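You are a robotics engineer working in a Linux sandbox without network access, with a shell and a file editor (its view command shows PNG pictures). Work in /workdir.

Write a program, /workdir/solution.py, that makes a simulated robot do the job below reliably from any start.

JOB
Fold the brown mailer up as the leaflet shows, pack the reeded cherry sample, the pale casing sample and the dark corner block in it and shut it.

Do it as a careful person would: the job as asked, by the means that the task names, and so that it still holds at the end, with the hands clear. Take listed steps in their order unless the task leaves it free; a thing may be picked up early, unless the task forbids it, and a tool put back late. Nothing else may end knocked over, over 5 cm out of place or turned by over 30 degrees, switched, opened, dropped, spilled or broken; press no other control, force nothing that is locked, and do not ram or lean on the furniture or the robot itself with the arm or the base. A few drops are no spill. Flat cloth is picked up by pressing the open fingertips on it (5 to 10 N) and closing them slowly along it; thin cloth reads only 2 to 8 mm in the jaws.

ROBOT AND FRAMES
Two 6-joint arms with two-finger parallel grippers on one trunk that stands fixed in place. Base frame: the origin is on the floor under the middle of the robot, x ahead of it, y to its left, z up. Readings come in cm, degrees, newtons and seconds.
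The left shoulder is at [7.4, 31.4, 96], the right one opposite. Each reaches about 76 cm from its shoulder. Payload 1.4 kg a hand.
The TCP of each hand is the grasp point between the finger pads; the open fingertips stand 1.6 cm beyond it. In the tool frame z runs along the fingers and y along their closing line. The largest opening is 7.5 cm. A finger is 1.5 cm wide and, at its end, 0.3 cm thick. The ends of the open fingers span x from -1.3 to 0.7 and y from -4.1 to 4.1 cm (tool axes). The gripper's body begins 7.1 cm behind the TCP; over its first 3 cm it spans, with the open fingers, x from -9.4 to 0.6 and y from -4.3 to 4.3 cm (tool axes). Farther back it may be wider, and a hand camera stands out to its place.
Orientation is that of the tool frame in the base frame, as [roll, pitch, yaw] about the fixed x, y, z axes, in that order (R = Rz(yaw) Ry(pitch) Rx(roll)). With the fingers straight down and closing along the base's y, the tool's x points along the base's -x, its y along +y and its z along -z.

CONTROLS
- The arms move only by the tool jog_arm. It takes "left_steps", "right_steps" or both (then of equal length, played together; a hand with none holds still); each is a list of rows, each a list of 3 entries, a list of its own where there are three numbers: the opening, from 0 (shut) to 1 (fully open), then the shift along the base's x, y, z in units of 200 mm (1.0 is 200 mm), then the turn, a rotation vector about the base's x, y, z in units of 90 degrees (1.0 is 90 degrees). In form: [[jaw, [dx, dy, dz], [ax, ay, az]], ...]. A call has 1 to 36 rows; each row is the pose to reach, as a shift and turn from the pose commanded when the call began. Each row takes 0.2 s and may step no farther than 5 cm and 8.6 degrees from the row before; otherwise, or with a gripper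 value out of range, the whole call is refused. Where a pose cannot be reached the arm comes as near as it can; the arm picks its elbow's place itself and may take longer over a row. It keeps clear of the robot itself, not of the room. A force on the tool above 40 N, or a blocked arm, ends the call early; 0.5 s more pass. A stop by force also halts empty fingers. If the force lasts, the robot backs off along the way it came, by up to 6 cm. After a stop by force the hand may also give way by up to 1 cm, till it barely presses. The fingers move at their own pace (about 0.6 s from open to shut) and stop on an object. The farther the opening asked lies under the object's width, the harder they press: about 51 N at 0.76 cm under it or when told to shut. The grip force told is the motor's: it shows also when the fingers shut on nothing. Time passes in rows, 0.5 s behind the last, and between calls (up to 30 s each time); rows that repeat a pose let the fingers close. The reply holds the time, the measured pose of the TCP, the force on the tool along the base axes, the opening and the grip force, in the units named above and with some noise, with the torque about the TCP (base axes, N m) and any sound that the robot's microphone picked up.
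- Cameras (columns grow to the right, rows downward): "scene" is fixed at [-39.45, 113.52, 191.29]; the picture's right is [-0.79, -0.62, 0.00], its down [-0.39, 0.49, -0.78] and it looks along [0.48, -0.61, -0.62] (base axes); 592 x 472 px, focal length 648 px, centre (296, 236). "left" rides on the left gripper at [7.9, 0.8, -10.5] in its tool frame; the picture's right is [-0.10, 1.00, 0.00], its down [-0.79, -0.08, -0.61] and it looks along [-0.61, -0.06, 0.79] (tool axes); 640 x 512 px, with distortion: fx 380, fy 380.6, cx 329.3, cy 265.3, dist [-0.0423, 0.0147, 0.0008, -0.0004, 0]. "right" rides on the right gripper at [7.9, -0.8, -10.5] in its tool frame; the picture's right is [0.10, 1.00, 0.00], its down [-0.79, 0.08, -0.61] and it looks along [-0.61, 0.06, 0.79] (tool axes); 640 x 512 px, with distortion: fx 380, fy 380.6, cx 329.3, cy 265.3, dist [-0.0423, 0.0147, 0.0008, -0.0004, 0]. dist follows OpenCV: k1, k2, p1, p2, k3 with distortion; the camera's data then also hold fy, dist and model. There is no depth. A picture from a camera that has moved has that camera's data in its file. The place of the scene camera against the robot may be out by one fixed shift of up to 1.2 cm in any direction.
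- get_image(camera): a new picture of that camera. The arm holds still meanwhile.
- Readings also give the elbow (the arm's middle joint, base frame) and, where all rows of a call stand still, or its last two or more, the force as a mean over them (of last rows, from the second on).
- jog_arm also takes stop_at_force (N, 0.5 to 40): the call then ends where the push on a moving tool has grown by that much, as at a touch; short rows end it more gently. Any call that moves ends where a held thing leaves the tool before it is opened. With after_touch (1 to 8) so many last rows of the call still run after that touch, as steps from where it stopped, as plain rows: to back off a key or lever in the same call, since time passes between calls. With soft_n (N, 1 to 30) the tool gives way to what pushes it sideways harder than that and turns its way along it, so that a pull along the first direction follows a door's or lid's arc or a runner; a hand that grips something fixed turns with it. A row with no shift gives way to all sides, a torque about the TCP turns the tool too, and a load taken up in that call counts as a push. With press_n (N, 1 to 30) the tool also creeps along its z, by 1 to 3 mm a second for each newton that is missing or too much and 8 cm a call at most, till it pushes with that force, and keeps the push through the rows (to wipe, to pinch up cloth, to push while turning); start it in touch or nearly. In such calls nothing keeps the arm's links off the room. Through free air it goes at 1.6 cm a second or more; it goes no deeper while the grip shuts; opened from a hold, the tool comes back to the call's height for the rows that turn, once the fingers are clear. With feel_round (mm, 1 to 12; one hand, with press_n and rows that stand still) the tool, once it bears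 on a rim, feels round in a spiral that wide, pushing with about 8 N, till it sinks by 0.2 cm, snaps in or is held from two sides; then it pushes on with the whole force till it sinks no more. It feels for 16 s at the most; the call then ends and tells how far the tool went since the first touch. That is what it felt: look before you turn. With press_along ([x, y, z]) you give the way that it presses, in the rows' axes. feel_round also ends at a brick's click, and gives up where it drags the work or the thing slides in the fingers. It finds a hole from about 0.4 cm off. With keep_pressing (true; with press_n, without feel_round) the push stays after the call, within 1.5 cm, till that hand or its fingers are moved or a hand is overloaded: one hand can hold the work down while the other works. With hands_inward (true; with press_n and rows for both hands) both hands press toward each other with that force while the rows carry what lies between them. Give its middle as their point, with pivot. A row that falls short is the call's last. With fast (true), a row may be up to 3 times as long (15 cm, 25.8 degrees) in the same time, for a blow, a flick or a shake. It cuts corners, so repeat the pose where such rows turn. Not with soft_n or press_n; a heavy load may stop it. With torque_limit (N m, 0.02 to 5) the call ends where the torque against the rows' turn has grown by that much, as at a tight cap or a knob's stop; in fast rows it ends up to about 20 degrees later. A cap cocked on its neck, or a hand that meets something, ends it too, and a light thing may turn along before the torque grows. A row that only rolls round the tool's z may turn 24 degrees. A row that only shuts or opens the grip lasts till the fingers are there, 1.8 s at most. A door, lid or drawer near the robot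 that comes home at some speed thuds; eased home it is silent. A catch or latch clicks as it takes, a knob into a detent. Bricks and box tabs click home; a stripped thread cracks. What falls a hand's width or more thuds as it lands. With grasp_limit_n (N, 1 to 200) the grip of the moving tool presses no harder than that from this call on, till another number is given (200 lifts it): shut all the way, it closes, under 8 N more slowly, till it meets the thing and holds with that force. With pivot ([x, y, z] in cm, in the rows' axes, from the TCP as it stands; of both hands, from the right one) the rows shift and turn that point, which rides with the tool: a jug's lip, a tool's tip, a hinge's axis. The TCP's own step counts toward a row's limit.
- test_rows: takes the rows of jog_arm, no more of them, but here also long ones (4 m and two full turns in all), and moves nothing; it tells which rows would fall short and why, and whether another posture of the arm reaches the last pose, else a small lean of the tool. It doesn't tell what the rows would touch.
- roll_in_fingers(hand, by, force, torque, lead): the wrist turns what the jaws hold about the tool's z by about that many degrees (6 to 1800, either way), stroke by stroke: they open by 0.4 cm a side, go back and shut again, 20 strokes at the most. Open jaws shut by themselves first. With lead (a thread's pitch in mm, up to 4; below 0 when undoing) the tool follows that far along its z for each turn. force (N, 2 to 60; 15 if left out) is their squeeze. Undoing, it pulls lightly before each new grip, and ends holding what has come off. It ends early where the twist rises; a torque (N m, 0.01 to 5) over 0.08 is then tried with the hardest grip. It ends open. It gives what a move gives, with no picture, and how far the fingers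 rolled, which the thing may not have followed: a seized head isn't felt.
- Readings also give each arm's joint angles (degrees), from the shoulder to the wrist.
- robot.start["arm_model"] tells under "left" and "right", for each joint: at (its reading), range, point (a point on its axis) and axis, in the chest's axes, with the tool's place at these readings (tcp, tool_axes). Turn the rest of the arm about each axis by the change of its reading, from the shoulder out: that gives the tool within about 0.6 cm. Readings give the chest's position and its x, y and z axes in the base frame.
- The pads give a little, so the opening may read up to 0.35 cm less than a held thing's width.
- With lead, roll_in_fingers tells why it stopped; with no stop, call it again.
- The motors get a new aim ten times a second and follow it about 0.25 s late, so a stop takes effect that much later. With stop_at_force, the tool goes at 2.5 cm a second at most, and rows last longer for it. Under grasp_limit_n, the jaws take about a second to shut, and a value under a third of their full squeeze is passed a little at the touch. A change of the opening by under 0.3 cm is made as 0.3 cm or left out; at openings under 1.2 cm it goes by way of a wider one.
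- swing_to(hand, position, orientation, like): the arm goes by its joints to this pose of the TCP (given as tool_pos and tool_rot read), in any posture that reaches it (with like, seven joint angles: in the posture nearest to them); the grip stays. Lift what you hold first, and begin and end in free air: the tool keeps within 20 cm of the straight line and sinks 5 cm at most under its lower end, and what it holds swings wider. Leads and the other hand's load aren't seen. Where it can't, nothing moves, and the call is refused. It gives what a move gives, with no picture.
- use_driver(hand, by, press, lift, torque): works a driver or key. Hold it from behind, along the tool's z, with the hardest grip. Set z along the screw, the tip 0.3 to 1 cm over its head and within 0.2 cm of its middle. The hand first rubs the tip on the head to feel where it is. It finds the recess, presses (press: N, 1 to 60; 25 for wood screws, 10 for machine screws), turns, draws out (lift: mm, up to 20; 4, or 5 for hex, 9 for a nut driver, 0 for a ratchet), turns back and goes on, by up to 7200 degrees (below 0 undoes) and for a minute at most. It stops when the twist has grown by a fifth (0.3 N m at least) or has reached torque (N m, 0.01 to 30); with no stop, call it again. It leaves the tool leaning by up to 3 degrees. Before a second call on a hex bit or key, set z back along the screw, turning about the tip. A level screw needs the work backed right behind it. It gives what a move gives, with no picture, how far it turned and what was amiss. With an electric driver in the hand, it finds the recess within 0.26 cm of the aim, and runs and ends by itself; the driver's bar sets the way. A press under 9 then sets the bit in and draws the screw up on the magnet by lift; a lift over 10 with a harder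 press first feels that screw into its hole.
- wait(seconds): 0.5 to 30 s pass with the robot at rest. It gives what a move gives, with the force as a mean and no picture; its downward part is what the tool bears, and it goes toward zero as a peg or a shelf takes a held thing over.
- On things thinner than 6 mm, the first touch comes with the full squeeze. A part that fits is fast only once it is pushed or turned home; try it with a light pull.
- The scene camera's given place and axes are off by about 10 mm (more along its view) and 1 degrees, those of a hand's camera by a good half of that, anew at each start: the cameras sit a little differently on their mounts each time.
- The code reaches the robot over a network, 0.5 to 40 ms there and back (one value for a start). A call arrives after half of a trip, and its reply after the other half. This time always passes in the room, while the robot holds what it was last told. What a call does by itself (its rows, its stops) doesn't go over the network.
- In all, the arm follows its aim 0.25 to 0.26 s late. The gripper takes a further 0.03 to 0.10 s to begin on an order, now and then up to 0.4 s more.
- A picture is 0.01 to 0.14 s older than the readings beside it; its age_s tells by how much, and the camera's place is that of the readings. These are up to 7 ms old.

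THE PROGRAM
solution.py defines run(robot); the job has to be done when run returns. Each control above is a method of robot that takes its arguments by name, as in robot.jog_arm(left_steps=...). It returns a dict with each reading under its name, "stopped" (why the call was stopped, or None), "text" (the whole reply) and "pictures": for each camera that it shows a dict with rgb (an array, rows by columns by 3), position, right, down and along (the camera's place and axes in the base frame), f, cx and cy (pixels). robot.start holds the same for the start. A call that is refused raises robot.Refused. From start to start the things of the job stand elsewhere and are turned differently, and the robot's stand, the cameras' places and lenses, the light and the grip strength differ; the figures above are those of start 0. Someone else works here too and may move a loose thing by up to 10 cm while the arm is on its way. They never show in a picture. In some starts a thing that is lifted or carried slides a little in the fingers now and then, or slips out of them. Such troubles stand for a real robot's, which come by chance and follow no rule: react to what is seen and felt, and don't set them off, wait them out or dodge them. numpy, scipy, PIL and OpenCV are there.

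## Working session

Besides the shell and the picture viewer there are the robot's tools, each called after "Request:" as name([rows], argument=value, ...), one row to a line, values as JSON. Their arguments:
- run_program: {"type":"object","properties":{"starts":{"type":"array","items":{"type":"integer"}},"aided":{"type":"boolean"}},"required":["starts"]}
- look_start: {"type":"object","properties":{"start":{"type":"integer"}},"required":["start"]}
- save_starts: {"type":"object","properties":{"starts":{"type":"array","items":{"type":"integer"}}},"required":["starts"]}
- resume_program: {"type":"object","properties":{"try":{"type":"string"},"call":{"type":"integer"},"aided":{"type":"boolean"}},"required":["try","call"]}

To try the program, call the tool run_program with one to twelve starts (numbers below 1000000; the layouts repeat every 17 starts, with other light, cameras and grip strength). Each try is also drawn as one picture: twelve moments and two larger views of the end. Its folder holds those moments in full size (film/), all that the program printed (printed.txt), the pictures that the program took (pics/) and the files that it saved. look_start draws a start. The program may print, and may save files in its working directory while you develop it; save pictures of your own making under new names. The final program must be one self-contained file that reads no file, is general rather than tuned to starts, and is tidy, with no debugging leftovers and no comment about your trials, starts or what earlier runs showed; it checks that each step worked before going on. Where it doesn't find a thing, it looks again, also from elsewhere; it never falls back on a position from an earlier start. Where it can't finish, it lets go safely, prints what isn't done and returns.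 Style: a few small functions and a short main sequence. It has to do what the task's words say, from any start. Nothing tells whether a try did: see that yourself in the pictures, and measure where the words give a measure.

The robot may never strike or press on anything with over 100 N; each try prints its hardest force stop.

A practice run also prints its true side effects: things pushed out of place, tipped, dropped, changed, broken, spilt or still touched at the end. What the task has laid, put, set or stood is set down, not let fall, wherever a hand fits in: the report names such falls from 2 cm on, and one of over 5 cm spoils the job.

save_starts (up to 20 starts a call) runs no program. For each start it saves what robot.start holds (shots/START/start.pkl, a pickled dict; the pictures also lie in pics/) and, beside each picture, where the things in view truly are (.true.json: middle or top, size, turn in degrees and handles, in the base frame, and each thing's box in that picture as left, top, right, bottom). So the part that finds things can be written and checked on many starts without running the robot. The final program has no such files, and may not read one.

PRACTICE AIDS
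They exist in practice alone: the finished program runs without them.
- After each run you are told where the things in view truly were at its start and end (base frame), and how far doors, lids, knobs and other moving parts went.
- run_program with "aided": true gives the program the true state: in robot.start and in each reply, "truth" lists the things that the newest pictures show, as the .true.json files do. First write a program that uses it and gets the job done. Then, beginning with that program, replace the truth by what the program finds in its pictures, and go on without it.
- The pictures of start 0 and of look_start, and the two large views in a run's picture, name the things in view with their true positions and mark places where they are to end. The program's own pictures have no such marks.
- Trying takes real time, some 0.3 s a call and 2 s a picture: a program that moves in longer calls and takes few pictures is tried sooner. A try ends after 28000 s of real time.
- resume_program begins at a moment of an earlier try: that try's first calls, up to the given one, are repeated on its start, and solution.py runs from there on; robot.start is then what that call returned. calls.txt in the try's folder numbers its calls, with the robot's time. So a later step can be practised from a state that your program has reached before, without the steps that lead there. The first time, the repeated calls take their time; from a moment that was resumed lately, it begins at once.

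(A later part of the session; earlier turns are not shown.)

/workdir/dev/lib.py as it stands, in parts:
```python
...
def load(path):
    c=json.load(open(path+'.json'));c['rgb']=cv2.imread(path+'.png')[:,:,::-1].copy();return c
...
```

```bash
cd /workdir; cat dev/c2.py; cat dev/steps.py; cat solution.py
```

```text
from lib import *
from collections import namedtuple
import re
TIP=pose([0,0,1.6]);W=A([.2,.75,.45,.35,.35,.35]);KP=A([80,80,80,10,10,10.])
Way=namedtuple('Way','T point push jaw')
SIGN={'left':1,'right':-1};OTHER={'left':'right','right':'left'}
LOW=A([-140,-80,25,-84,6,-114.]);HIGH=A([165,112,168,84,174,114.])
class Trouble(Exception): pass
def tool(tilt=0,lean=0,spin=0,yaw=0):
    """right-hand sense: top tilted outward, leaned toward the robot, camera spun from the robot's side toward the middle"""
    return rot([0,1,0],tilt)@rot([0,0,1],yaw)@rot([1,0,0],lean)@rot([0,0,1],-spin)@axes([0,0,-1],x=[0,-1,0])
def pad(jaw,x=0): return A([x,-3.75*jaw,0])
class Side:
    def __init__(s,h,box):
        s.h=h;k=round((np.degrees(np.arctan2(box[1,0],box[0,0]))+90)/90);R=box[:3,:3]@rot([0,0,1],-90*k)
        s.m=np.diag([1,-SIGN[h],1,1.]);s.M=pose(box[:3,3],R@np.diag([-SIGN[h],1,1]))
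    def __call__(s,p,R,push=(0,0,0),jaw=0,point=(0,0,0)):
        return Way(s.M@pose(p,R)@s.m,s.m[:3,:3]@point,s.M[:3,:3]@push,jaw)
    def of(s,T,point=(0,0,0)): return app(inv(s.M)@T@s.m,point)
class Arm:
    def __init__(s,h,cal):
        s.h=h;s.cal=cal;s.bias=np.zeros(6);s.way=np.zeros(6);s.q=None;s.push=np.zeros(3);s.point=np.zeros(3)
    def tip(s,q=None): return pose(s.cal[12:])@fk(s.h,(s.q if q is None else q)+s.cal[:6])@TIP
    def solve(s,T,q=None,point=(0,0,0)):
        if q is None: q=A([-SIGN[s.h]*np.degrees(np.arctan2(T[1,3]-30*SIGN[s.h],T[0,3]-6)),40,90,45,90,0])
        for i in range(40):
            C,P,X,_=fk(s.h,q+s.cal[:6],True);C=pose(s.cal[12:])@C@TIP@pose(point)
            e=np.r_[T[:3,3]-C[:3,3],5*np.radians(rvec(T[:3,:3]@C[:3,:3].T))]
            J=np.vstack([np.cross(X,C[:3,3]-s.cal[12:]-P).T,5*X.T]);free=np.ones(6)
            for k in range(3):
                F=J*free;d=np.degrees(np.linalg.solve(F.T@F+.3*np.eye(6),F.T@e));stuck=(q<=LOW)&(d<0)|(q>=HIGH)&(d>0)
                if not stuck.any(): break
                free[stuck]=0
            q=np.clip(q+d*min(1,15/max(1e-9,np.abs(d).max())),LOW,HIGH)
            if np.abs(d).max()<.02: break
        return q,np.linalg.norm(e)
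    def row(s,q,d):
        s.way=np.where(np.abs(d)>.04,np.sign(d),s.way);T,P,X,_=fk(s.h,q,True)
        give=np.degrees(np.cross(X,app(T@TIP,s.point)-P)@s.push/100/KP)
        return fk(s.h,np.clip(q+s.bias+s.way*W+give,LO,HI)),s.jaw
    def plan(s,ways,step,turn):
        rows=[];qp=s.q
        for w in ways:
            a=s.tip(s.goal)@pose(w.point);f,j=s.push,s.jaw;s.point=w.point
            n=int(max(1,np.ceil(np.linalg.norm(w.T[:3,3]-a[:3,3])/step),np.ceil(np.linalg.norm(rvec(w.T[:3,:3]@a[:3,:3].T))/turn),np.ceil(np.linalg.norm(w.push-f)/3)))
            for t in np.arange(1,n+1)/n:
                q,e=s.solve(blend(a,w.T,t),s.goal,w.point)
                if e>.15 and t==1: print('  near',s.h,round(e,2),q.round())
                if e>1.5: raise Trouble(f'{s.h} out of reach {q} {w.T[:3,3]}')
                s.push=f+(w.push-f)*t;s.jaw=j+(w.jaw-j)*t;rows.append(s.row(q,q-qp));s.goal=qp=q
        return rows
    def miss(s): return s.tip()[:3,3]-s.tip(s.goal)[:3,3]
class Ctl:
    def __init__(s,robot,start=None,resume=None):
        s.r=robot;s.truth={};s.st={};s.n=0;s.log=[]
        if resume:
            s.arm,s.n,s.st,s.keep=pickle.load(open('/workdir/runs/'+resume+'.pkl','rb'));s.n-=1;s.take(robot.start);return
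        cal=pickle.load(open('/workdir/dev/cal.pkl','rb'));s.keep={}
        s.arm={h:Arm(h,cal.get((start,h),np.zeros(15))) for h in H};s.take(robot.start);s.n=0
        for h,a in s.arm.items(): a.sent=a.meas;a.goal=a.q.copy();a.jaw=min(1,s.st[h+'_opening']/7.5)
    def check(s,name):
        s.look('scene');pickle.dump((s.arm,s.n,s.st,s.keep),open(name+'.pkl','wb'));print('CHECK',name,s.n,s.angles(),s.where())
    def take(s,r):
        s.n+=1;s.last=r
        for k,v in r.items():
            if k not in('pictures','truth','text'): s.st[k]=v
        for h,a in s.arm.items():
            if h+'_tool_pos' in r:
                a.meas=pose(r[h+'_tool_pos'],Ro.from_euler('xyz',r[h+'_tool_rot'],degrees=True).as_matrix())
                a.q=ik(h,a.meas,np.delete(A(r[h+'_joint angles']),2))[0]
        s.fresh={t['name'].replace('brown mailer ',''):t for t in r.get('truth',[])};s.truth.update(s.fresh)
        s.log.append(dict(n=s.n,q={h:a.q for h,a in s.arm.items()},truth=r.get('truth'),st=dict(s.st),cmd={h:(getattr(a,'sent',None),a.way.copy(),a.push.copy()) for h,a in s.arm.items() if h+'_tool_pos' in r}))
        return r
    def save(s): pickle.dump(s.log,open('log.pkl','wb'))
    def look(s,c): return s.take(s.r.get_image(camera=c))['pictures'][c]
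    def wait(s,t): s.take(s.r.wait(seconds=t))
    def send(s,rows,**kw):
        n=max(map(len,rows.values()));rows={h:r+[r[-1]]*(n-len(r)) for h,r in rows.items()}
        out={h:[] for h in rows};prev={h:s.arm[h].sent for h in rows}
        for i in range(n):
            m=max(int(np.ceil(max(1e-3,np.linalg.norm(r[i][0][:3,3]-prev[h][:3,3])/4.8,np.linalg.norm(rvec(r[i][0][:3,:3]@prev[h][:3,:3].T))/8.3))) for h,r in rows.items())
            for h,r in rows.items(): out[h]+=[(blend(prev[h],r[i][0],(k+1)/m),r[i][1]) for k in range(m)];prev[h]=r[i][0]
        while out[h]:
            a={}
            for h,p in out.items():
                c=s.arm[h].sent;p=p[:36];s.arm[h].sent=p[-1][0]
                a[h+'_steps']=[[float(np.clip(j,0,1)),((T[:3,3]-c[:3,3])/20).tolist(),(rvec(T[:3,:3]@c[:3,:3].T)/90).tolist()] for T,j in p]
            r=s.take(s.r.jog_arm(**a,**kw));bad=r['stopped'] or [(k,r[k]) for k in r if 'out of reach' in k or 'short' in k]
            if bad and 'held thing left' in str(bad):
                k=int(re.search(r'row (\d+)',bad).group(1));print('  left tool',s.n,k)
                for h in out: s.arm[h].sent=s.arm[h].meas
                return s.send({h:p[k-1:] for h,p in out.items()},**kw)
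            if bad: raise Trouble(f'call {s.n}: {bad}')
            out={h:p[36:] for h,p in out.items()}
    def see(s,S,tag,cams=('right','left','scene')):
        x={}
        for c in cams: s.look(c);x.update(s.fresh)
        s.fresh=x;s.show(S,tag)
    def move(s,paths,step=2.5,turn=7,tol=None,tries=4,**kw):
        s.send({h:s.arm[h].plan(w,step,turn) for h,w in paths.items()},**kw)
        if tol: s.settle(list(paths),tol,tries)
    def go(s,h,*ways,**kw): s.move({h:ways},**kw)
    def settle(s,hs,tol,tries=4):
        for i in range(tries):
            rows={}
            for h in hs:
                a=s.arm[h];e=a.goal-a.q
                if np.linalg.norm(a.miss())>tol:
                    e=np.where(np.abs(e)>A([.04,.04,.06,.1,.12,.3]),e,0);d=e*np.where(np.sign(e)==a.way,.6,.1);rows[h]=[]
                    for k in range(2): a.bias=np.clip(a.bias+d/2,-8,8);rows[h].append(a.row(a.goal,e))
            if not rows: return
            s.send(rows)
    def box(s):
        t=s.truth['brown mailer'];return pose([*t['centre'][:2],74],rot([0,0,1],t['yaw']))
    def now(s,k): return s.truth[k]['now']
    def where(s): t=s.truth['brown mailer'];return f"box{t['centre']} y{t['yaw']:.0f} t{t['tilt']}"+('' if 'brown mailer' in s.fresh else ' STALE')
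    def angles(s): return ' '.join(f"{''.join(w[0] for w in k.split())}={t['now']:.0f}" for k,t in sorted(s.fresh.items()) if 'now' in t and abs(t['now'])>1.5)
    def show(s,S,tag=''):
        a=s.arm[S.h];R=S.M[:3,:3].T;np.set_printoptions(precision=1)
        print(f'#{s.n}',tag,S.h[0],np.round(S.of(a.tip()@pose(a.point)),1),'e',np.round(R@a.miss(),1),'F',np.round(R@s.st[S.h+'_force']).astype(int),s.angles(),s.where())
def yaw_of(T): return np.degrees(np.arctan2(T[1,0],T[0,0]))
def wrap(a): return (a+180)%360-180
from c2 import *
cosd=lambda a:np.cos(np.radians(a));sind=lambda a:np.sin(np.radians(a))
def reaching(h,p,least=0):
    d=A(p[:2])-[6,30*SIGN[h]];lean=np.clip((np.linalg.norm(d)-42)*2,least,38);u=A([*unit(d),0])
    return axes(u*sind(lean)-A([0,0,cosd(lean)]),x=-u)
def poke(h,p,z,push=(0,0,0),R=None): return Way(pose([p[0],p[1],74+z],reaching(h,p) if R is None else R),np.zeros(3),A(push,float),0)
PAIRS=[([18,0],[-18,0]),([0,-9.5],[0,25]),([12.5,-8.8],[-11,18.5]),([-12.5,-8.8],[11,18.5])]
def drag(b,goal,N=5):
    for i in range(8):
        box=b.box();turn=wrap(yaw_of(goal)-yaw_of(box))
        if abs(turn)<4 and np.linalg.norm(box[:2,3]-goal[:2,3])<1.5: return
        turn=np.clip(turn*1.25,-50,50);c=app(box,[0,3,0]);shift=app(goal,[0,3,0])-c
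        at=lambda p,t:c+shift*t+rot([0,0,1],turn*t)@(app(box,[*p,0])-c)
        pair=max((q for p in PAIRS for q in (p,p[::-1])),key=lambda p:unit(at(p[0],.5)-at(p[1],.5))[1])
        spot=lambda h,t:at(pair[H.index(h)],t)
        b.move({h:[poke(h,spot(h,0),6),poke(h,spot(h,0),1.2)] for h in H})
        b.move({h:[poke(h,spot(h,0),.1,[0,0,-N])] for h in H},step=.4)
        ts=np.linspace(0,1,12)[1:]
        b.move({h:[poke(h,spot(h,t),.1,.5*N*unit(spot(h,t)-spot(h,t-.01))-[0,0,N]) for t in ts] for h in H},step=1.5)
        b.move({h:[poke(h,spot(h,1),.1,[0,0,-N]),poke(h,spot(h,1),1),poke(h,spot(h,1),6)] for h in H})
def hold(b,S,out,away,tilt,N=15):
    R=tool(tilt);b.arm[S.h].bias*=0
    b.go(S.h,S([out+4*sind(tilt),away,8],R),S([out,away,1.2],R))
    b.go(S.h,S([out,away,.1],R,[0,0,-2]),S([out,away,.1],R,[0,0,-N]),step=.4)
def unhold(b,S,out,away,tilt):
    R=tool(tilt);b.go(S.h,S([out,away,.3],R),S([out+3,away,5],R),S([out+12,away,14],R))
def under(b,S,edge,away,length,part,f=7,jaw=.9,H=3.2,tilt=29):
    w=3.75*jaw+.12;h=S.h;a=b.arm[h]
    back=lambda z:np.sqrt(length**2-z*z)-length
    P=lambda x,z,tilt=0,lean=-5,yaw=7,f=0,fz=0:S([edge+x,away+w,z],tool(tilt,lean,90,yaw),[-f,0,fz],jaw,A([.54,w,0]))
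    for i in range(5):
        a.bias*=0
        b.go(h,P(2.5,6),P(1,1))
        b.go(h,P(1,-.4,fz=-.5),step=.3);z=S.of(a.tip()@pose(a.point))[2]
        b.go(h,P(0,z-.25,f=4,fz=-.5),P(0,z-.25,f=8,fz=-.5),P(0,z-.25,f=8,fz=-.5),step=.2)
        b.go(h,P(0,z-.25,f=f,fz=-.5),P(0,.7,f=f),step=.15)
        b.go(h,P(back(1.5),1.5,f=f),P(back(H*.7),H*.7,12,12,f=f),P(back(H),H,tilt,21,5,f=f),P(back(H),H,tilt,21,-8,f=f*.4),step=.3,turn=4)
        if (b.truth['brown mailer']['tilt'] if part=='base' else b.now(part))>3 or hasattr(b,'dry'): 
            print('under',i);p=A([.54,-w,-2.2]);c=S.of(a.tip(a.goal),p)+[0,0,.5]
            b.go(h,S(c,tool(tilt,21,90,-13),jaw=jaw,point=p),S(c+[0,0,.5],tool(22,33,90,-10),jaw=jaw,point=p),turn=5)
            b.go(h,S([edge-2.5,away,2.6],tool(55),jaw=.7,point=pad(.7)),step=.5,turn=5);return
        b.go(h,P(1,6,10,10))
    raise Trouble('not under')
def U(a): return A([cosd(a),0,sind(a)])
def N(a): return A([-sind(a),0,cosd(a)])
K=.3
def torque(a): return K*(.4*a+6)
def back_wall(b):
    box=b.box();S,O=Side('right',box),Side('left',box);pivot=A([-5.65,-4,.15]);h=S.h
    b.go(h,S([18,0,14],tool(7,0,90),jaw=.9));hold(b,O,8.5,0,55,14);b.look(h)
    under(b,S,11.95,-2,17.6,'base');b.show(S,'fork')
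    b.go(h,*[S(pivot+17.6*U(a)+[0,4-a/6,0],tool(54,a-10),jaw=.7,point=pad(.7)+[0,0,-2.4]) for a in(18,26,34)])
    b.go(h,*[S(pivot+10.3*U(33),tool(56,24),jaw=j,point=pad(j)) for j in(.7,.5,.4,.3,.2,.1,.04,0,0,0)],step=1);b.show(S,'pinch')
    b.go(O.h,O([8.5,0,.3],tool(55)),O([12,0,3.5],tool(55)),O([32,0,10],tool(30)),O([42,0,25],tool(10)))
    W=lambda base,y,down=0,jaw=0,r=10.3:S(pivot+r*U(base)+[box[1,3]+5.65-y,0,0],tool(90-base,24),[0,0,-down],jaw)
    b.go(h,W(33,-22),*[W(t,-22,3) for t in range(40,141,5)],W(142,-22,3));b.show(S,'flip')
    b.wait(9);b.look('scene');b.show(S,'held')
    b.go(h,*[W(t,-22,2) for t in range(130,79,-10)],W(80,-20),W(80,4),tol=.2);b.show(S,'back')
    b.go(h,W(80,4,jaw=.3),W(80,4,jaw=.7),W(80,4,jaw=.7,r=22),S([22,-4,26],tool(10,10),jaw=.7));b.look('scene');b.show(S,'free')
    b.keep['flat']=pose([box[0,3],4-5.65,74],box[:3,:3])
STATION=pose([43,0,74],rot([0,0,1],-90))
def front_wall(b):
    box=b.keep['flat'];S=Side('left',box);h=S.h;pivot=A([5.65,-5,.15]);b.arm[h].bias*=0
    W=lambda base,wall,r=3.2,jaw=0,down=0:S(pivot+11.3*U(180-base)+r*U(180-base-wall),tool(base+wall-90,24),[0,0,-down],jaw)
    b.go(h,W(80,0,13,.8),W(80,0,3.2,.8),tol=.2)
    b.go(h,*[W(80,0,jaw=j) for j in(.6,.4,.2,.1,0,0,0)]);b.show(S,'pinch');print(b.st[h+'_opening'])
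    b.go(h,W(70,0),W(60,0),*[W(60*(1-t),90*t) for t in(.2,.4,.6,.8,1)],W(0,90,down=2),turn=4,step=1.5);b.show(S,'down')
    w=W(0,90,down=1)
    b.go(h,*[w._replace(T=blend(box,STATION,t)@inv(box)@w.T) for t in np.linspace(0,1,10)[1:]],turn=5)
    S=Side(h,STATION);b.go(h,S([5,-5.65,3.35],tool(24,0,-90),[0,0,-4]));b.look('scene');b.show(S,'turned')
def ears(b,h):
    S=Side(h,b.box());b.arm[h].bias*=0
    def at(end,a,wall,r=3.6,z=2.2,tilt=45,lean=0):
        return S([9.5+r*cosd(a)+.5*sind(a),end*(5.65+z/np.tan(np.radians(wall))-r*sind(a)+.7*cosd(a)),z],tool(tilt,lean))
    b.go(h,at(1,0,80,14,12,lean=15),at(1,-20,80,7,4,lean=10),at(1,-25,80,lean=8),tol=.3)
    for a in(45,90,145):
        b.go(h,*[at(1,t,80,lean=8+max(0,t)*22/145) for t in range(a-45,a+1,15)],step=1);b.show(S,a)
    b.wait(7);b.look('scene');b.show(S,'held')
    b.go(h,at(1,110,80,lean=25),at(1,70,80,lean=20),at(1,60,80,7,9,lean=20),at(-1,-20,90,6,10,lean=25),at(-1,-30,90,lean=25),tol=.3);b.show(S,'back ear')
    for a in(45,90,145):
        b.go(h,*[at(-1,t,90,lean=25-max(0,t)*10/145) for t in range(a-45,a+1,15)],step=1);b.show(S,a)
    b.wait(7);b.look('scene');b.show(S,'held')
    b.go(h,at(-1,110,90,lean=15),at(-1,70,90,lean=15),at(-1,60,90,9,10,lean=15));b.look('scene');b.show(S,'front ear')
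def holder(O,wall=90,roll=0,down=0,jaw=0,x=5):
    w=O([x,-5.65-3.2*cosd(wall),.15+3.2*sind(wall)],rot([1,0,0],90-wall)@tool(24,0,-90),[0,0,-down],jaw)
    edge=O.M@pose([9.8,0,0]);return w._replace(T=edge@pose(R=rot([0,1,0],roll))@inv(edge)@w.T)
def roll(b,h):
    S,O=Side(h,STATION),Side(OTHER[h],STATION);L=25;b.arm[h].bias*=0
    b.move({O.h:[holder(O,80,7)],h:[S([27,.5,10],tool(45,L)),S([27,.5,1.2],tool(55,L))]},tol=.3);b.look(h);b.show(S,'raised')
    b.go(h,S([20,.5,1.2],tool(55,L)),step=1)
    arc=lambda a:S(A([9.83,.5,.15])+10.3*U(a),tool(55,L))
    b.move({O.h:[holder(O,80,7),holder(O,80,3),holder(O,80,0,4)],h:[arc(a) for a in(10,20,30,40,50)]},step=1);b.show(S,50)
    def B(x,z,tilt,gap): return S([x,.5,z],tool(tilt,L),jaw=gap/7.5,point=-pad(gap/7.5))
    def a(x,z,tilt,gap): return S([x,.5,z],tool(tilt,L),jaw=gap/7.5,point=pad(gap/7.5))
    b.go(h,B(16.3,8.3,58,2.5),B(15.5,8.8,60,5.5),B(13.5,9.1,60,5.5),step=1);b.show(S,60)
    b.go(h,a(13,4.2,60,5.5),step=1);b.show(S,75)
    b.move({h:[a(10,4.2,60,5.5)],O.h:[holder(O,85,0,4),holder(O,92,0,4)]},step=.7);b.look('scene');b.show(S,90)
    for p in((9.9,4.2,45,5.5),(9.9,3.8,25,5),(9.9,3.2,10,4),(9.9,2.5,0,2.5)):
        b.go(h,a(*p),step=1,turn=4);b.look('scene');b.show(S,p[2])
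    b.go(h,a(9.9,2.5,0,1.5),a(9.9,2.5,0,.8),a(9.6,2.5,0,0),a(9.6,2.5,0,0));print(b.last['text'][-300:] if 'click' in b.last['text'] else 'no click',b.st[h+'_opening']);b.wait(2);b.look('scene');b.show(S,'squeezed')
    b.go(h,S([9.5,.5,2.5],tool(0,L),jaw=.2),S([9.5,.5,2.5],tool(0,L),jaw=.5),S([9.5,-2,10],tool(0,L),jaw=.5),S([20,-2,16],tool(20,L),jaw=.5));b.look('scene');b.show(S,'free')
import sys; sys.path.insert(0,'/workdir/dev')
from steps import *
def run(robot):
    b=Ctl(robot,resume='040_start16/sq');h='right';L=25;o='left'
    O=Side('left',STATION);S=Side('right',STATION)
    def see(t,S=S,c=('left','scene')): b.see(S,f"{t} {b.st[h+'_opening']} {'CLICK' if 'click' in b.last['text'] else ''}",c)
    def c(gap,f=4,z=1.8): return S([9.4,.5,z],tool(0,L),[0,0,-f],jaw=gap/7.5)
    try:
        b.wait(15)
        b.go(o,holder(O,90),holder(O,90,jaw=.3),holder(O,90,jaw=.6),O([10,-5.65,11],tool(24,0,-90),jaw=.6),O([22,-3,14],tool(40,10)));see('released')
        P=lambda x,y,z,f=0:O([x,y,z],tool(52,8),[0,-f,0])
        b.arm[o].bias*=0
        b.go(o,P(22,9.5,9),P(16,10,5),P(8,9,4.5),tol=.3)
        b.go(h,c(0),c(0),grasp_limit_n=10)
        for f in(2,4,6,8):
            b.go(o,P(8,6.2,4.5,f),step=.5);b.wait(2);see(f,O)
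        b.check('pushed')
        for f in(12,18):
            b.go(h,c(0,f,1));see(f);b.wait(3);see('w')
        b.go(o,P(8,9,4.5))
        b.go(h,c(0,0,1),grasp_limit_n=200)
        b.go(h,S([9.5,.5,2.5],tool(0,L),jaw=.6),S([9.5,-2,10],tool(0,L),jaw=.6),S([20,-2,16],tool(20,L),jaw=.5));b.see(S,'free');b.check('x')
    except Trouble as e: print('TROUBLE',e)
    b.save()
```

```bash
cd /workdir
cat dev/lib.py; cat dev/mont.py; ls tmp; ls runs/042_start16 runs/042_start16/film; cat runs/042_start16/printed.txt
```

```text
import numpy as np, cv2, pickle, json
from scipy.spatial.transform import Rotation as Ro
np.set_printoptions(precision=2,suppress=True,linewidth=200)
A=np.array
def unit(v): v=np.asarray(v,float); return v/np.linalg.norm(v)
def rot(axis,deg): return Ro.from_rotvec(unit(axis)*np.radians(deg)).as_matrix()
def pose(p=(0,0,0),R=np.eye(3)):
    T=np.eye(4);T[:3,:3]=R;T[:3,3]=p;return T
inv=np.linalg.inv
def app(T,p): return np.asarray(p,float)@T[:3,:3].T+T[:3,3]
def rvec(R): return np.degrees(Ro.from_matrix(R).as_rotvec())
def axes(z,x=None,y=None):
    z=unit(z)
    if x is not None:
        y=unit(np.cross(z,x))
    else:
        y=A(y,float);y=unit(y-z*(y@z))
    return np.column_stack([np.cross(y,z),y,z])
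DOWN=axes([0,0,-1],y=[0,1,0])
def blend(a,b,s):
    return pose(a[:3,3]+(b[:3,3]-a[:3,3])*s,Ro.from_rotvec(np.radians(rvec(b[:3,:3]@a[:3,:3].T))*s).as_matrix()@a[:3,:3])
# kinematics (base frame) at q=[0,0,90,0,90,0]
Q0=A([0,0,90,0,90,0.])
LO=A([-148,-88,2,-88,2,-118.]);HI=A([173,118,175,88,178,118.])
def chain(h):
    s=1 if h=='left' else -1
    P=A([[6,30*s,91.91],[8,30*s,96],[8,30*s,122.4],[32.5,30*s,128.4],[39.9,30*s,132.35],[43.43,30*s,128.4]])
    X=A([[0,0,-s],[0,1,0],[0,1,0],[0,1,0],[0,0,s],[-s,0,0]],float)
    return P,X,pose([56.53,30*s,124.0],A([[0,0,1],[0,1,0],[-1,0,0.]]))
def rodr(a,t):
    K=A([[0,-a[2],a[1]],[a[2],0,-a[0]],[-a[1],a[0],0]]);return np.eye(3)+np.sin(t)*K+(1-np.cos(t))*K@K
def fk(h,q,full=False):
    P,X,T0=chain(h);T=np.eye(4);Ps=[];Xs=[];Ts=[]
    for p,a,v in zip(P,X,np.radians(q-Q0)):
        Ps.append(app(T,p));Xs.append(T[:3,:3]@a);r=rodr(a,v);T=T@pose(p-r@p,r);Ts.append(T)
    return (T@T0,A(Ps),A(Xs),Ts) if full else T@T0
def ik(h,T,q=None,it=60):
    s=1 if h=='left' else -1
    if q is None:
        az=np.degrees(np.arctan2(T[1,3]-30*s,T[0,3]-6));q=A([-s*az,40,90,45,90,0.])
    q=A(q,float)
    for i in range(it):
        C,P,X,_=fk(h,q,True);e=np.r_[T[:3,3]-C[:3,3],20*np.radians(rvec(T[:3,:3]@C[:3,:3].T))]
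        if np.abs(e).max()<.01: break
        J=np.vstack([np.cross(X,C[:3,3]-P).T,20*X.T]);d=np.degrees(J.T@np.linalg.solve(J@J.T+.5*np.eye(6),e))
        q=np.clip(q+d*min(1,25/np.abs(d).max()),LO,HI)
    return q,np.linalg.norm(e)
H=('left','right')
class Bot:
    def __init__(s,robot):
        s.r=robot;s.meas={};s.cmd={};s.jaw={};s.st={};s.log=[];s.n=0;s.truth={}
        s.take(robot.start)
        for h in H:
            if h in s.meas: s.cmd[h]=s.meas[h].copy();s.jaw[h]=min(1,s.st[h+'_opening']/7.5)
    def take(s,r):
        s.last=r
        for k,v in r.items():
            if k not in('pictures','truth','text'): s.st[k]=v
        for h in H:
            if h+'_tool_pos' in r: s.meas[h]=pose(r[h+'_tool_pos'],Ro.from_euler('xyz',r[h+'_tool_rot'],degrees=True).as_matrix())
        for t in r.get('truth',[]): s.truth[t['name'].replace('brown mailer ','')]=t
        s.log.append(dict(n=s.n,st=dict(s.st),meas=dict(s.meas),cmd=dict(s.cmd),truth=r.get('truth')));s.n+=1
        return r
    def save(s): pickle.dump(s.log,open('log.pkl','wb'))
    def q(s,h): return np.delete(A(s.st[h+'_joint angles']),2)
    def look(s,c):
        r=s.take(s.r.get_image(camera=c));return r['pictures'][c]
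    def play(s,paths,**kw):
        n=max(len(p) for p in paths.values())
        paths={h:list(p)+[p[-1]]*(n-len(p)) for h,p in paths.items()}
        for i in range(0,n,36):
            a={}
            for h,p in paths.items():
                c=s.cmd[h]
                a[h+'_steps']=[[float(j),((T[:3,3]-c[:3,3])/20).tolist(),(rvec(T[:3,:3]@c[:3,:3].T)/90).tolist()] for T,j in p[i:i+36]]
                s.cmd[h],s.jaw[h]=p[i:i+36][-1]
            r=s.take(s.r.jog_arm(**a,**kw))
            if r['stopped']:
                print('STOP',s.n-1,r['stopped'])
                for h in paths: s.cmd[h]=s.meas[h].copy()
                return r
        return r
    def rows(s,h,Ts,jaw=None,step=3,turn=8,hold=0):
        out=[];a=s.cmd[h];j=s.jaw[h] if jaw is None else jaw
        for b in Ts:
            n=int(max(1,np.ceil(np.linalg.norm(b[:3,3]-a[:3,3])/step),np.ceil(np.linalg.norm(rvec(b[:3,:3]@a[:3,:3].T))/turn)))
            out+=[(blend(a,b,(k+1)/n),j) for k in range(n)];a=b
        return out+[out[-1]]*hold
    def go(s,h,*Ts,jaw=None,step=3,turn=8,hold=0,**kw):
        return s.play({h:s.rows(h,Ts,jaw,step,turn,hold)},**kw)
    def both(s,L,R,jl=None,jr=None,step=3,turn=8,hold=0,**kw):
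        return s.play({'left':s.rows('left',L,jl,step,turn,hold),'right':s.rows('right',R,jr,step,turn,hold)},**kw)
    def grip(s,h,j,**kw): return s.play({h:[(s.cmd[h],j)]*2},**kw)
    def show(s,h,tag=''):
        d=s.meas[h][:3,3]-s.cmd[h][:3,3]
        print(f'#{s.n-1}',tag,h,'pos',s.meas[h][:3,3],'err',d,rvec(s.meas[h][:3,:3]@s.cmd[h][:3,:3].T),'F',s.st[h+'_force'],'open',s.st[h+'_opening'])
    def box(s):
        t=s.truth['brown mailer'];return pose([*t['centre'][:2],74],rot([0,0,1],t['yaw']))
    def angles(s): return {k:t['now'] for k,t in s.truth.items() if 'now' in t and abs(t['now'])>.5}
def cam_pose(c): return pose(c['position'],np.column_stack([c['right'],c['down'],c['along']]))
def project(c,P,T=None):
    T=cam_pose(c) if T is None else T
    p=app(inv(T),P);x=p[...,0]/p[...,2];y=p[...,1]/p[...,2]
    k1,k2,p1,p2,k3=c.get('dist',[0]*5);r=x*x+y*y;g=1+r*(k1+r*(k2+r*k3))
    return np.stack([c['f']*(x*g+2*p1*x*y+p2*(r+2*x*x))+c['cx'],c.get('fy',c['f'])*(y*g+p1*(r+2*y*y)+2*p2*x*y)+c['cy']],-1)
def load(path):
    c=json.load(open(path+'.json'));c['rgb']=cv2.imread(path+'.png')[:,:,::-1].copy();return c
CAM={'left':pose([7.93,.79,-10.43],axes([-.609,-.061,.791],y=[-.79,-.08,-.61])),'right':pose([7.9,-.79,-10.58],axes([-.609,.059,.791],y=[-.79,.08,-.61]))}
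import sys,cv2,numpy as np,glob,os
# usage: mont.py run cols scale names...
rn=sys.argv[1].split(':');run=sorted(glob.glob('/workdir/runs/%03d_%s'%(int(rn[0]),'start'+rn[1] if len(rn)>1 else '*')))[0];cols=int(sys.argv[2]);sc=float(sys.argv[3])
fs=[]
for a in sys.argv[4:]:
    if a=='all': fs+=sorted(glob.glob(run+'/pics/*.png'))[3:]
    elif a.startswith('f'): fs+=sorted(glob.glob(run+'/film/%02d_*.png'%int(a[1:])))
    elif '-' in a:
        lo,hi=map(int,a.split('-'));fs+=[f for f in sorted(glob.glob(run+'/pics/*.png')) if lo<=int(os.path.basename(f).split('_')[0])<=hi]
    elif a.isdigit(): fs+=sorted(glob.glob(run+'/pics/%03d_*.png'%int(a)))
    else: fs+=sorted(glob.glob(run+'/'+a))
T=[]
for f in fs:
    im=cv2.imread(f);k=min(640/im.shape[1],512/im.shape[0],1);im=cv2.resize(im,None,fx=k,fy=k,interpolation=cv2.INTER_AREA) if k<1 else im
    c=np.zeros((512,640,3),np.uint8);c[:im.shape[0],:im.shape[1]]=im
    c=cv2.resize(c,None,fx=sc,fy=sc,interpolation=cv2.INTER_AREA if sc<1 else cv2.INTER_CUBIC)
    cv2.putText(c,os.path.basename(f)[:-4],(4,16),0,.55,(0,255,255),2);T.append(c)
while len(T)%cols: T.append(T[0]*0)
cv2.imwrite('/workdir/tmp/m.png',np.vstack([np.hstack(T[i:i+cols]) for i in range(0,len(T),cols)]))
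print(len(fs))
cal1.pkl
cal1.py
cal2.py
cal3.py
cmp.py
edge.py
fing.py
fkfit.py
geo.py
j6.py
kin.py
kp.py
leaf.png
lg.py
lg2.py
log.pkl
m.png
reach.py
rect.py
sc0.png
sc1.png
sc2.png
scan1.py
tips.py
top.py
runs/042_start16:
calls.txt
film
film.png
log.pkl
pics
printed.txt
pushed.pkl
solution.py
x.pkl

runs/042_start16/film:
00_227s.png
01_227s.png
02_248s.png
03_260s.png
04_263s.png
05_271s.png
06_271s.png
07_276s.png
08_277s.png
09_281s.png
10_287s.png
11_287s.png
#124 released 0.82  r [9.4 0.3 1.8] e [ 0.  -0.2  0. ] F [-1  0  5] bw=81 fw=91 rbe=90 rfe=90 riw=122 row=90 rwt=58 box[43.4, 0.1, 74.1] y-89 t0
#133 2 0.99  l [8.4 6.3 4.9] e [0.4 0.1 0.4] F [ 1  6 -2] bw=82 fw=91 llw=11 l=8 rbe=90 rfe=90 riw=119 row=90 rwt=60 box[42.5, 0.3, 74.4] y-84 t1
#137 4 1.02  l [8.4 5.6 4.7] e [ 0.4 -0.6  0.2] F [ 3 -1  1] bw=82 fw=91 llw=9 l=6 rbe=90 rfe=90 riw=119 row=90 rwt=61 box[42.2, 0.2, 74.4] y-83 t1
#141 6 1.05  l [8.4 4.9 4.5] e [ 0.4 -1.3  0. ] F [3 4 1] bw=82 fw=91 llw=7 l=5 rbe=90 rfe=90 riw=119 row=90 rwt=61 box[41.9, 0.1, 74.3] y-81 t1
#145 8 1.12  l [8.4 4.1 4.3] e [ 0.4 -2.1 -0.2] F [4 2 1] bw=82 fw=91 llw=4 l=3 rbe=90 rfe=90 riw=119 row=90 rwt=61 box[41.5, 0.0, 74.2] y-79 t0
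CHECK pushed 146 bw=82 fw=91 llw=4 l=3 rbe=90 rfe=90 riw=119 row=90 rwt=61 box[41.5, 0.0, 74.2] y-79 t0
#149 12 1.16  r [ 9.4 -0.2  1.2] e [ 0.  -0.7  0.2] F [ 1 -1 19] bw=82 fw=90 llw=4 l=3 rbe=90 rfe=90 riw=119 row=90 rwt=61 box[41.5, 0.0, 74.2] y-79 t0
#152 w 1.12  r [ 9.4 -0.2  1.1] e [ 0.  -0.7  0.1] F [ 1 -1 17] bw=90 fw=82 l=-2 rbe=90 rfe=90 riw=116 row=90 rwt=63 box[41.5, 0.0, 74.1] y-79 t0
#155 18 1.16  r [ 9.5 -0.8 -0.1] e [ 0.1 -1.3 -1.1] F [-1  1 19] bw=90 fw=82 l=-3 rbe=90 rfe=90 riw=116 row=90 rwt=64 box[41.4, -0.1, 74.1] y-80 t0
#158 w 1.16  r [ 9.5 -0.8 -0.1] e [ 0.1 -1.3 -1.1] F [ 1  0 19] bw=90 fw=82 l=-3 rbe=90 rfe=90 riw=116 row=90 rwt=64 box[41.4, -0.1, 74.1] y-79 t0
#164 free r [19.9 -1.8 15.8] e [-0.1  0.2 -0.2] F [ 1  0 -2] fw=54 rbe=82 rfe=71 riw=71 row=52 rwt=33 box[33.4, -6.1, 79.5] y-85 t71
CHECK x 165 fw=54 rfe=71 riw=71 row=52 rwt=33 box[33.4, -6.1, 79.5] y-85 t71 STALE
```

View /workdir/start0/pics/000_scene.png

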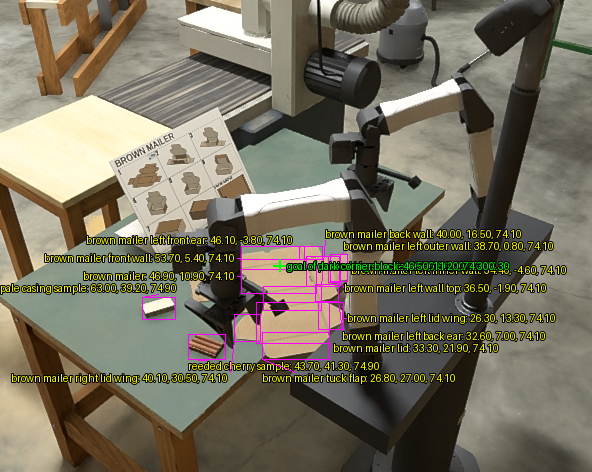

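View /workdir/tmp/leaf.png

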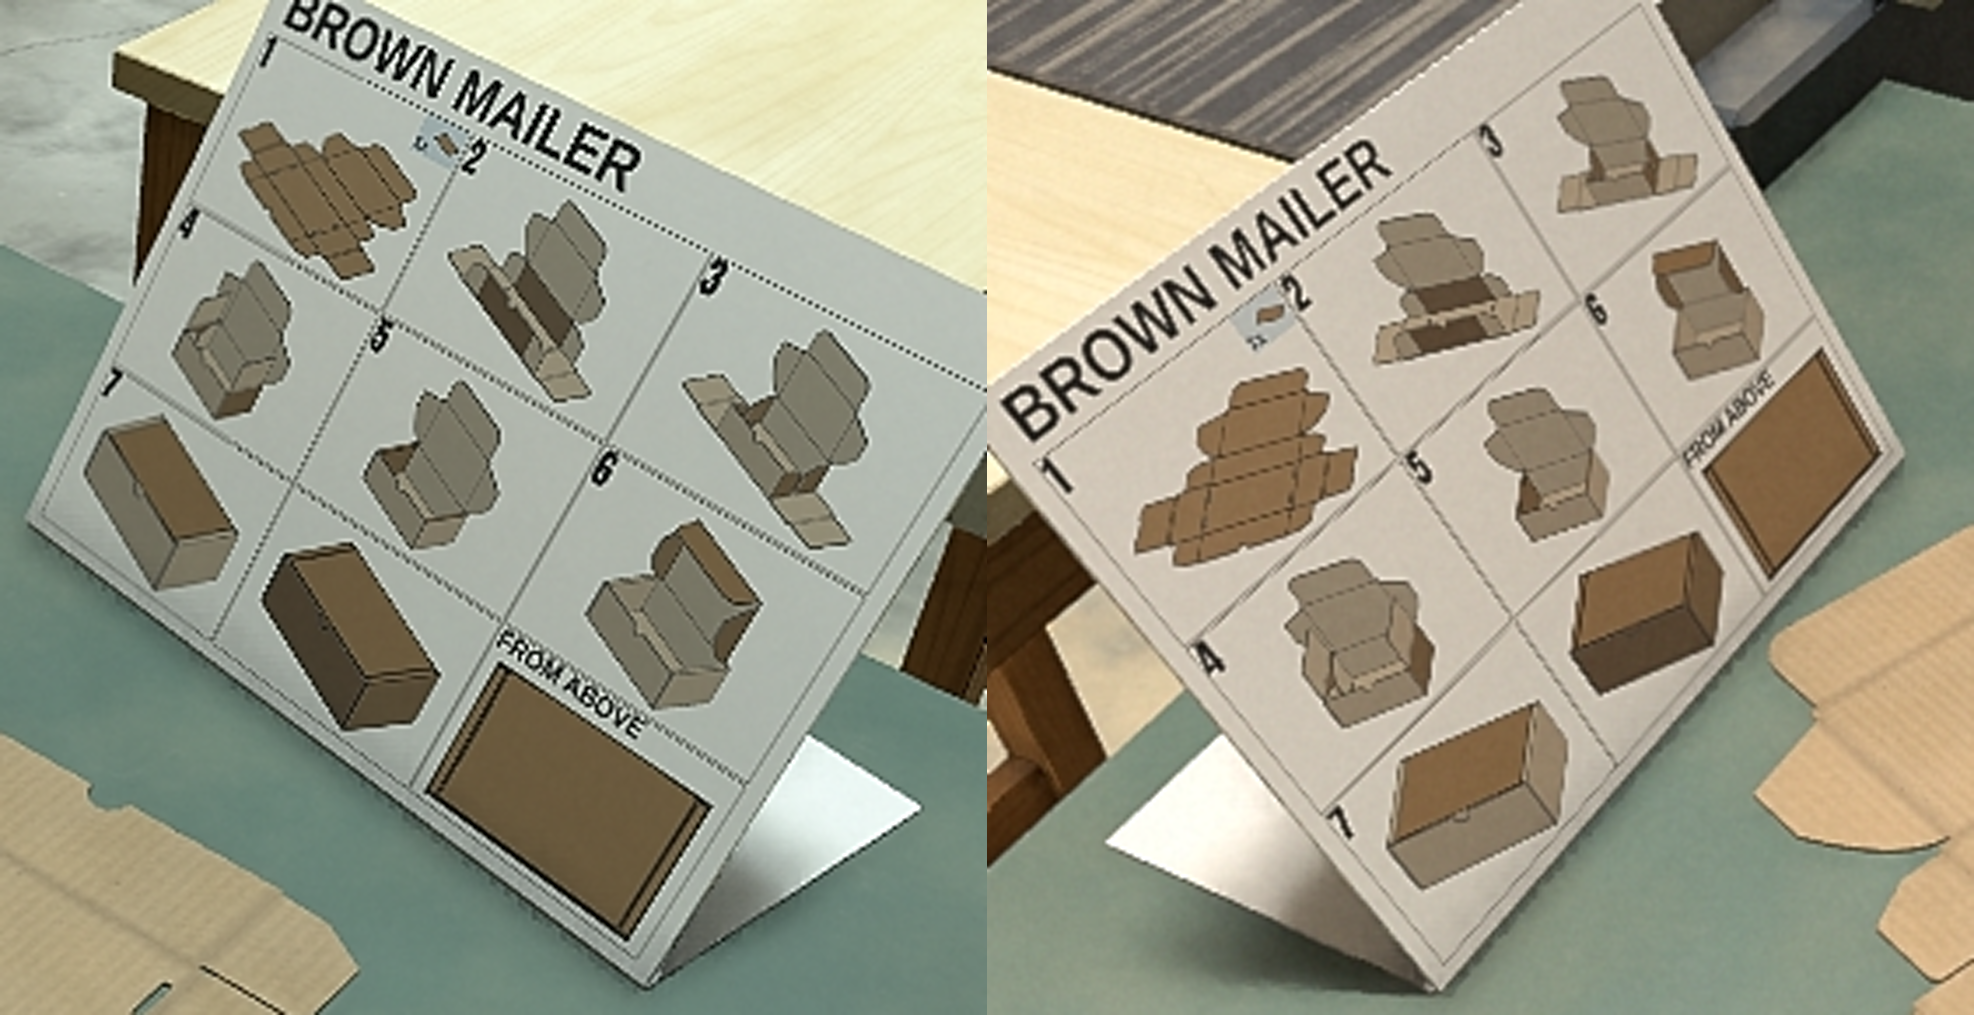

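```bash
cd /workdir; ls runs/042_start16/pics; python dev/mont.py 42 3 1 123 124 151 152 157 158; cat dev/vis.py; python - <<'E'
import pickle
L=pickle.load(open('/workdir/runs/042_start16/log.pkl','rb'))
seen={}
for l in L:
    if l['n']<125:
        for t in l['truth'] or []: seen[t['name']]=t
for k,t in seen.items(): print(t)
E
```

```text
154_scene.json
154_scene.png
158_left.json
158_left.png
159_scene.json
159_scene.png
167_left.json
167_left.png
168_scene.json
168_scene.png
171_left.json
171_left.png
172_scene.json
172_scene.png
175_left.json
175_left.png
176_scene.json
176_scene.png
179_left.json
179_left.png
180_scene.json
180_scene.png
181_scene.json
181_scene.png
183_left.json
183_left.png
184_scene.json
184_scene.png
186_left.json
186_left.png
187_scene.json
187_scene.png
189_left.json
189_left.png
190_scene.json
190_scene.png
192_left.json
192_left.png
193_scene.json
193_scene.png
197_right.json
197_right.png
198_left.json
198_left.png
199_scene.json
199_scene.png
200_scene.json
200_scene.png
1
from lib import *
from scipy.optimize import least_squares
from scipy.ndimage import map_coordinates
HALF=[(0,-10.9),(.55,-11.05),(.92,-11.45),(1.05,-11.95),(9.5,-11.95),(9.5,-11.75),(12.3,-11.6),(14.75,-10.1),(14.75,-6.4),(14.35,-5.98),(14.35,-5.78),(16.13,-5.78),(16.13,-5.35),(23,-5.05),(23,-4),(23.25,-3.9),(23.25,-2),(23,-1.9),(23,1.9),(23.25,2),(23.25,3.9),(23,4),(23,5.05),(16.13,5.35),(16.13,5.78),(14.35,5.78),(14.35,5.98),(14.75,6.4),(14.75,10.1),(12.3,11.6),(9.5,11.75),(9.5,12.4),(11,13.1),(12.1,14),(13,15.1),(14.15,17),(14.15,20.4),(8.7,22.15),(8.7,22.93),(8.2,22.93),(8.2,26.5),(7.93,27.5),(7.2,28.23),(6.2,28.5),(0,28.5)]
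SLOT=[(8.9,1.75),(8.9,4.15),(9.4,4.15),(9.4,1.75),(8.9,1.75)]
def samples(step=.5):
    P=[];N=[];S=[];k=0
    for poly in (HALF,SLOT,[(x,-y) for x,y in SLOT[::-1]]):
        for a,b in zip(A(poly[:-1],float),A(poly[1:],float)):
            l=np.linalg.norm(b-a);k+=1
            if l<.55: continue
            d=(b-a)/l;n=max(1,int(l/step))
            for t in (np.arange(n)+.5)/n:
                p=a+d*l*t
                for s in (1,-1): P.append([s*p[0],p[1],.3]);N.append([s*d[1],-d[0],0]);S.append(k)
    return A(P),A(N),A(S)
def cardness(rgb):
    f=rgb.astype(np.float32);g=cv2.GaussianBlur(f,(0,0),2)[::4,::4].reshape(-1,3)
    g=g[g.sum(1)>150];ch=np.log(g[:,0]+1)-np.log(g[:,1]+1);tab=np.median(g[ch<np.percentile(ch,8)],0)
    f=f/tab;return f[...,0]-.5*(f[...,1]+f[...,2]),f.mean(2)
def dT(x): return pose(x[:3],Ro.from_rotvec(np.radians(x[3:6])).as_matrix())
def edges(c,card,lum,T,P,N,r):
    u=project(c,P,T);n=project(c,P+.05*N,T)-u
    t=project(c,P+.05*np.cross([0,0,1],N),T)-u;m=np.stack([t[:,1],-t[:,0]],1);m/=np.linalg.norm(m,axis=1)[:,None];m*=np.sign((m*n).sum(1))[:,None]
    s=np.arange(-r-2,r+2.1,.5);q=u[:,None]+m[:,None]*s[None,:,None]
    v=map_coordinates(card,[q[...,1],q[...,0]],order=1,cval=np.nan);l=map_coordinates(lum,[q[...,1],q[...,0]],order=1,cval=np.nan)
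    g=np.nan_to_num(v[:,:-4]-v[:,4:]);sc=s[2:-2]
    far=np.minimum(np.arange(g.shape[1])+12,len(s)-1);g=g*(np.nan_to_num(l[:,far])>.4)
    k=np.argmax(g*np.exp(-.5*(sc/r)**2),1);k=np.clip(k,1,g.shape[1]-2);i=np.arange(len(P))
    a,b,d=g[i,k-1],g[i,k],g[i,k+1];off=sc[k]+.5*np.clip(.5*(a-d)/np.minimum(a-2*b+d,-1e-6),-1,1)
    ok=(b>.12)&(app(inv(T),P)[:,2]>3)
    return u+m*off[:,None],m,ok
def fit(c,T,P,N,rs=(40,30,20,12,8,5,3,3)):
    card,lum=cardness(c['rgb']);card=cv2.GaussianBlur(card,(0,0),.8)
    for r in rs:
        e,m,ok=edges(c,card,lum,T,P,N,r)
        f=lambda x:np.r_[((project(c,P[ok],T@dT(x))-e[ok])*m[ok]).sum(1),x*(r/8 if r>10 else .02)]
        res=least_squares(f,np.zeros(6),loss='cauchy',f_scale=max(.7,r/6));T=T@dT(res.x)
    return T,e,m,ok,f(res.x)[:-6]
def apex(rgb,u,v,r=24):
    """top of a dark finger near (u,v)"""
    u,v=int(u),int(v);g=rgb[v-r:v+r+14,u-r-10:u+r+10].astype(np.float32).mean(2)
    lo=np.percentile(g[-8:],25);hi=np.percentile(g[:12],30)
    if hi<lo*1.5+8: return None
    dark=(g<(lo+hi)/2).astype(np.uint8);dark=cv2.morphologyEx(dark,cv2.MORPH_OPEN,np.ones((3,3),np.uint8))
    n,lab=cv2.connectedComponents(dark);k=np.bincount(lab[-1],minlength=n)[1:]
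    if not len(k) or k.max()==0: return None
    m=lab==k.argmax()+1;top=np.nonzero(m.any(1))[0][0]
    if top<4 or top>len(g)-12: return None
    x=int(np.nonzero(m[top+2])[0].mean())
    if x<10 or x>g.shape[1]-11: return None
    w=g[top-3:top+8,x-10:x+11];bg=np.median(w[0]);fg=np.median(w[7:,9:12]);d=np.clip((bg-w)/(bg-fg),0,1);d[d<.12]=0
    if d[0].sum()>1.5 or d[7].sum()>17: return None
    return A([u-r-10+x-10+(d[3:7].sum(0)@np.arange(21))/d[3:7].sum(),v-r+top-3+6.5-d[:7,8:13].mean(1).sum()])
{'name': 'brown mailer', 'centre': [43.4, 0.1, 74.1], 'size': [19.6, 11.3, 0.3], 'yaw': -89.0, 'tilt': 0, 'foot_top_z': [74.0, 74.3]}
{'name': 'reeded cherry sample', 'centre': [32.8, 28.1, 74.9], 'size': [4.4, 7.5, 1.8], 'yaw': 114.0, 'tilt': 0, 'foot_top_z': [74.0, 75.8]}
{'name': 'brown mailer inside', 'top': [43.8, 0.1, 74.3], 'size': [15.2, 8.6], 'yaw': -89.0}
{'name': 'dark corner block', 'centre': [48.6, -40.5, 74.9], 'size': [4.6, 4.6, 1.8], 'yaw': -137.0, 'tilt': 0, 'foot_top_z': [74.0, 75.8]}
{'name': 'brown mailer right outer wall', 'centre': [43.7, -9.7, 77.3], 'moves': 'turns', 'axis': [-1.0, -0.03, 0.0], 'pivot': [43.7, -9.7, 74.1], 'now': 90.4, 'shut_open': [90.0, 0.0]}
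{'name': 'brown mailer right inner wall', 'centre': [43.7, -9.1, 77.7], 'handles': [[43.7, -9.1, 75.4]], 'moves': 'turns', 'axis': [-1.0, -0.03, 0.0], 'pivot': [43.7, -9.1, 80.8], 'now': 121.7, 'shut_open': [90.0, 0.0]}
{'name': 'brown mailer right front ear', 'centre': [40.6, -9.5, 77.1], 'handles': [[42.5, -9.4, 76.7]], 'moves': 'turns', 'axis': [0.02, 0.0, 1.0], 'pivot': [38.1, -9.5, 77.4], 'now': 89.9, 'shut_open': [90.0, 0.0]}
{'name': 'brown mailer right wall top', 'centre': [43.7, -9.4, 80.6], 'moves': 'turns', 'axis': [-1.0, -0.03, 0.0], 'pivot': [43.7, -9.7, 80.4], 'now': 57.8, 'shut_open': [90.0, 0.0]}
{'name': 'brown mailer right back ear', 'centre': [47.3, -9.3, 77.5], 'handles': [[45.3, -9.4, 77.4]], 'moves': 'turns', 'axis': [-0.15, 0.0, -0.99], 'pivot': [49.8, -9.2, 77.3], 'now': 89.9, 'shut_open': [90.0, 0.0]}
{'name': 'brown mailer left front ear', 'centre': [37.5, 11.9, 77.2], 'handles': [[37.5, 13.9, 76.8]], 'moves': 'turns', 'axis': [-0.02, 0.0, -1.0], 'pivot': [37.6, 9.4, 77.4], 'now': 0.1, 'shut_open': [90.0, 0.0]}
{'name': 'brown mailer front wall', 'centre': [37.8, -0.1, 77.3], 'moves': 'turns', 'axis': [-0.03, 1.0, 0.0], 'pivot': [37.8, -0.1, 74.1], 'now': 91.1, 'shut_open': [90.0, 0.0]}
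{'name': 'brown mailer left outer wall', 'centre': [43.3, 13.0, 74.2], 'moves': 'turns', 'axis': [1.0, 0.02, 0.0], 'pivot': [43.3, 9.8, 74.2], 'now': 0.5, 'shut_open': [90.0, 0.0]}
{'name': 'brown mailer back wall', 'centre': [49.6, 0.2, 77.3], 'moves': 'turns', 'axis': [0.03, -1.0, 0.0], 'pivot': [49.1, 0.2, 74.1], 'now': 81.1, 'shut_open': [90.0, 0.0]}
{'name': 'brown mailer right lid wing', 'centre': [51.1, -10.7, 85.9], 'handles': [[51.3, -13.0, 87.0]], 'moves': 'turns', 'axis': [-0.15, 0.0, -0.99], 'pivot': [51.1, -8.4, 85.6], 'now': 1.0, 'shut_open': [90.0, 0.0]}
{'name': 'brown mailer left back ear', 'centre': [49.2, 12.2, 77.1], 'handles': [[49.1, 14.2, 76.7]], 'moves': 'turns', 'axis': [0.15, 0.0, 0.99], 'pivot': [49.3, 9.7, 77.3], 'now': 0.1, 'shut_open': [90.0, 0.0]}
{'name': 'brown mailer lid', 'centre': [50.9, 0.3, 85.8], 'moves': 'turns', 'axis': [0.03, -1.0, 0.0], 'pivot': [50.0, 0.3, 80.4], 'now': 0.3, 'shut_open': [90.0, 0.0]}
{'name': 'brown mailer left lid wing', 'centre': [50.6, 11.3, 85.8], 'handles': [[50.7, 13.6, 87.0]], 'moves': 'turns', 'axis': [0.15, 0.0, 0.99], 'pivot': [50.6, 9.0, 85.6], 'now': 0.1, 'shut_open': [90.0, 0.0]}
{'name': 'pale casing sample', 'centre': [57.6, 20.7, 74.9], 'size': [4.4, 7.5, 1.8], 'yaw': -109.0, 'tilt': 0, 'foot_top_z': [74.0, 75.8]}
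{'name': 'brown mailer left inner wall', 'centre': [42.9, 20.0, 74.4], 'handles': [[42.8, 22.3, 74.5]], 'moves': 'turns', 'axis': [1.0, 0.03, 0.0], 'pivot': [43.0, 16.9, 74.2], 'now': 1.0, 'shut_open': [90.0, 0.0]}
```

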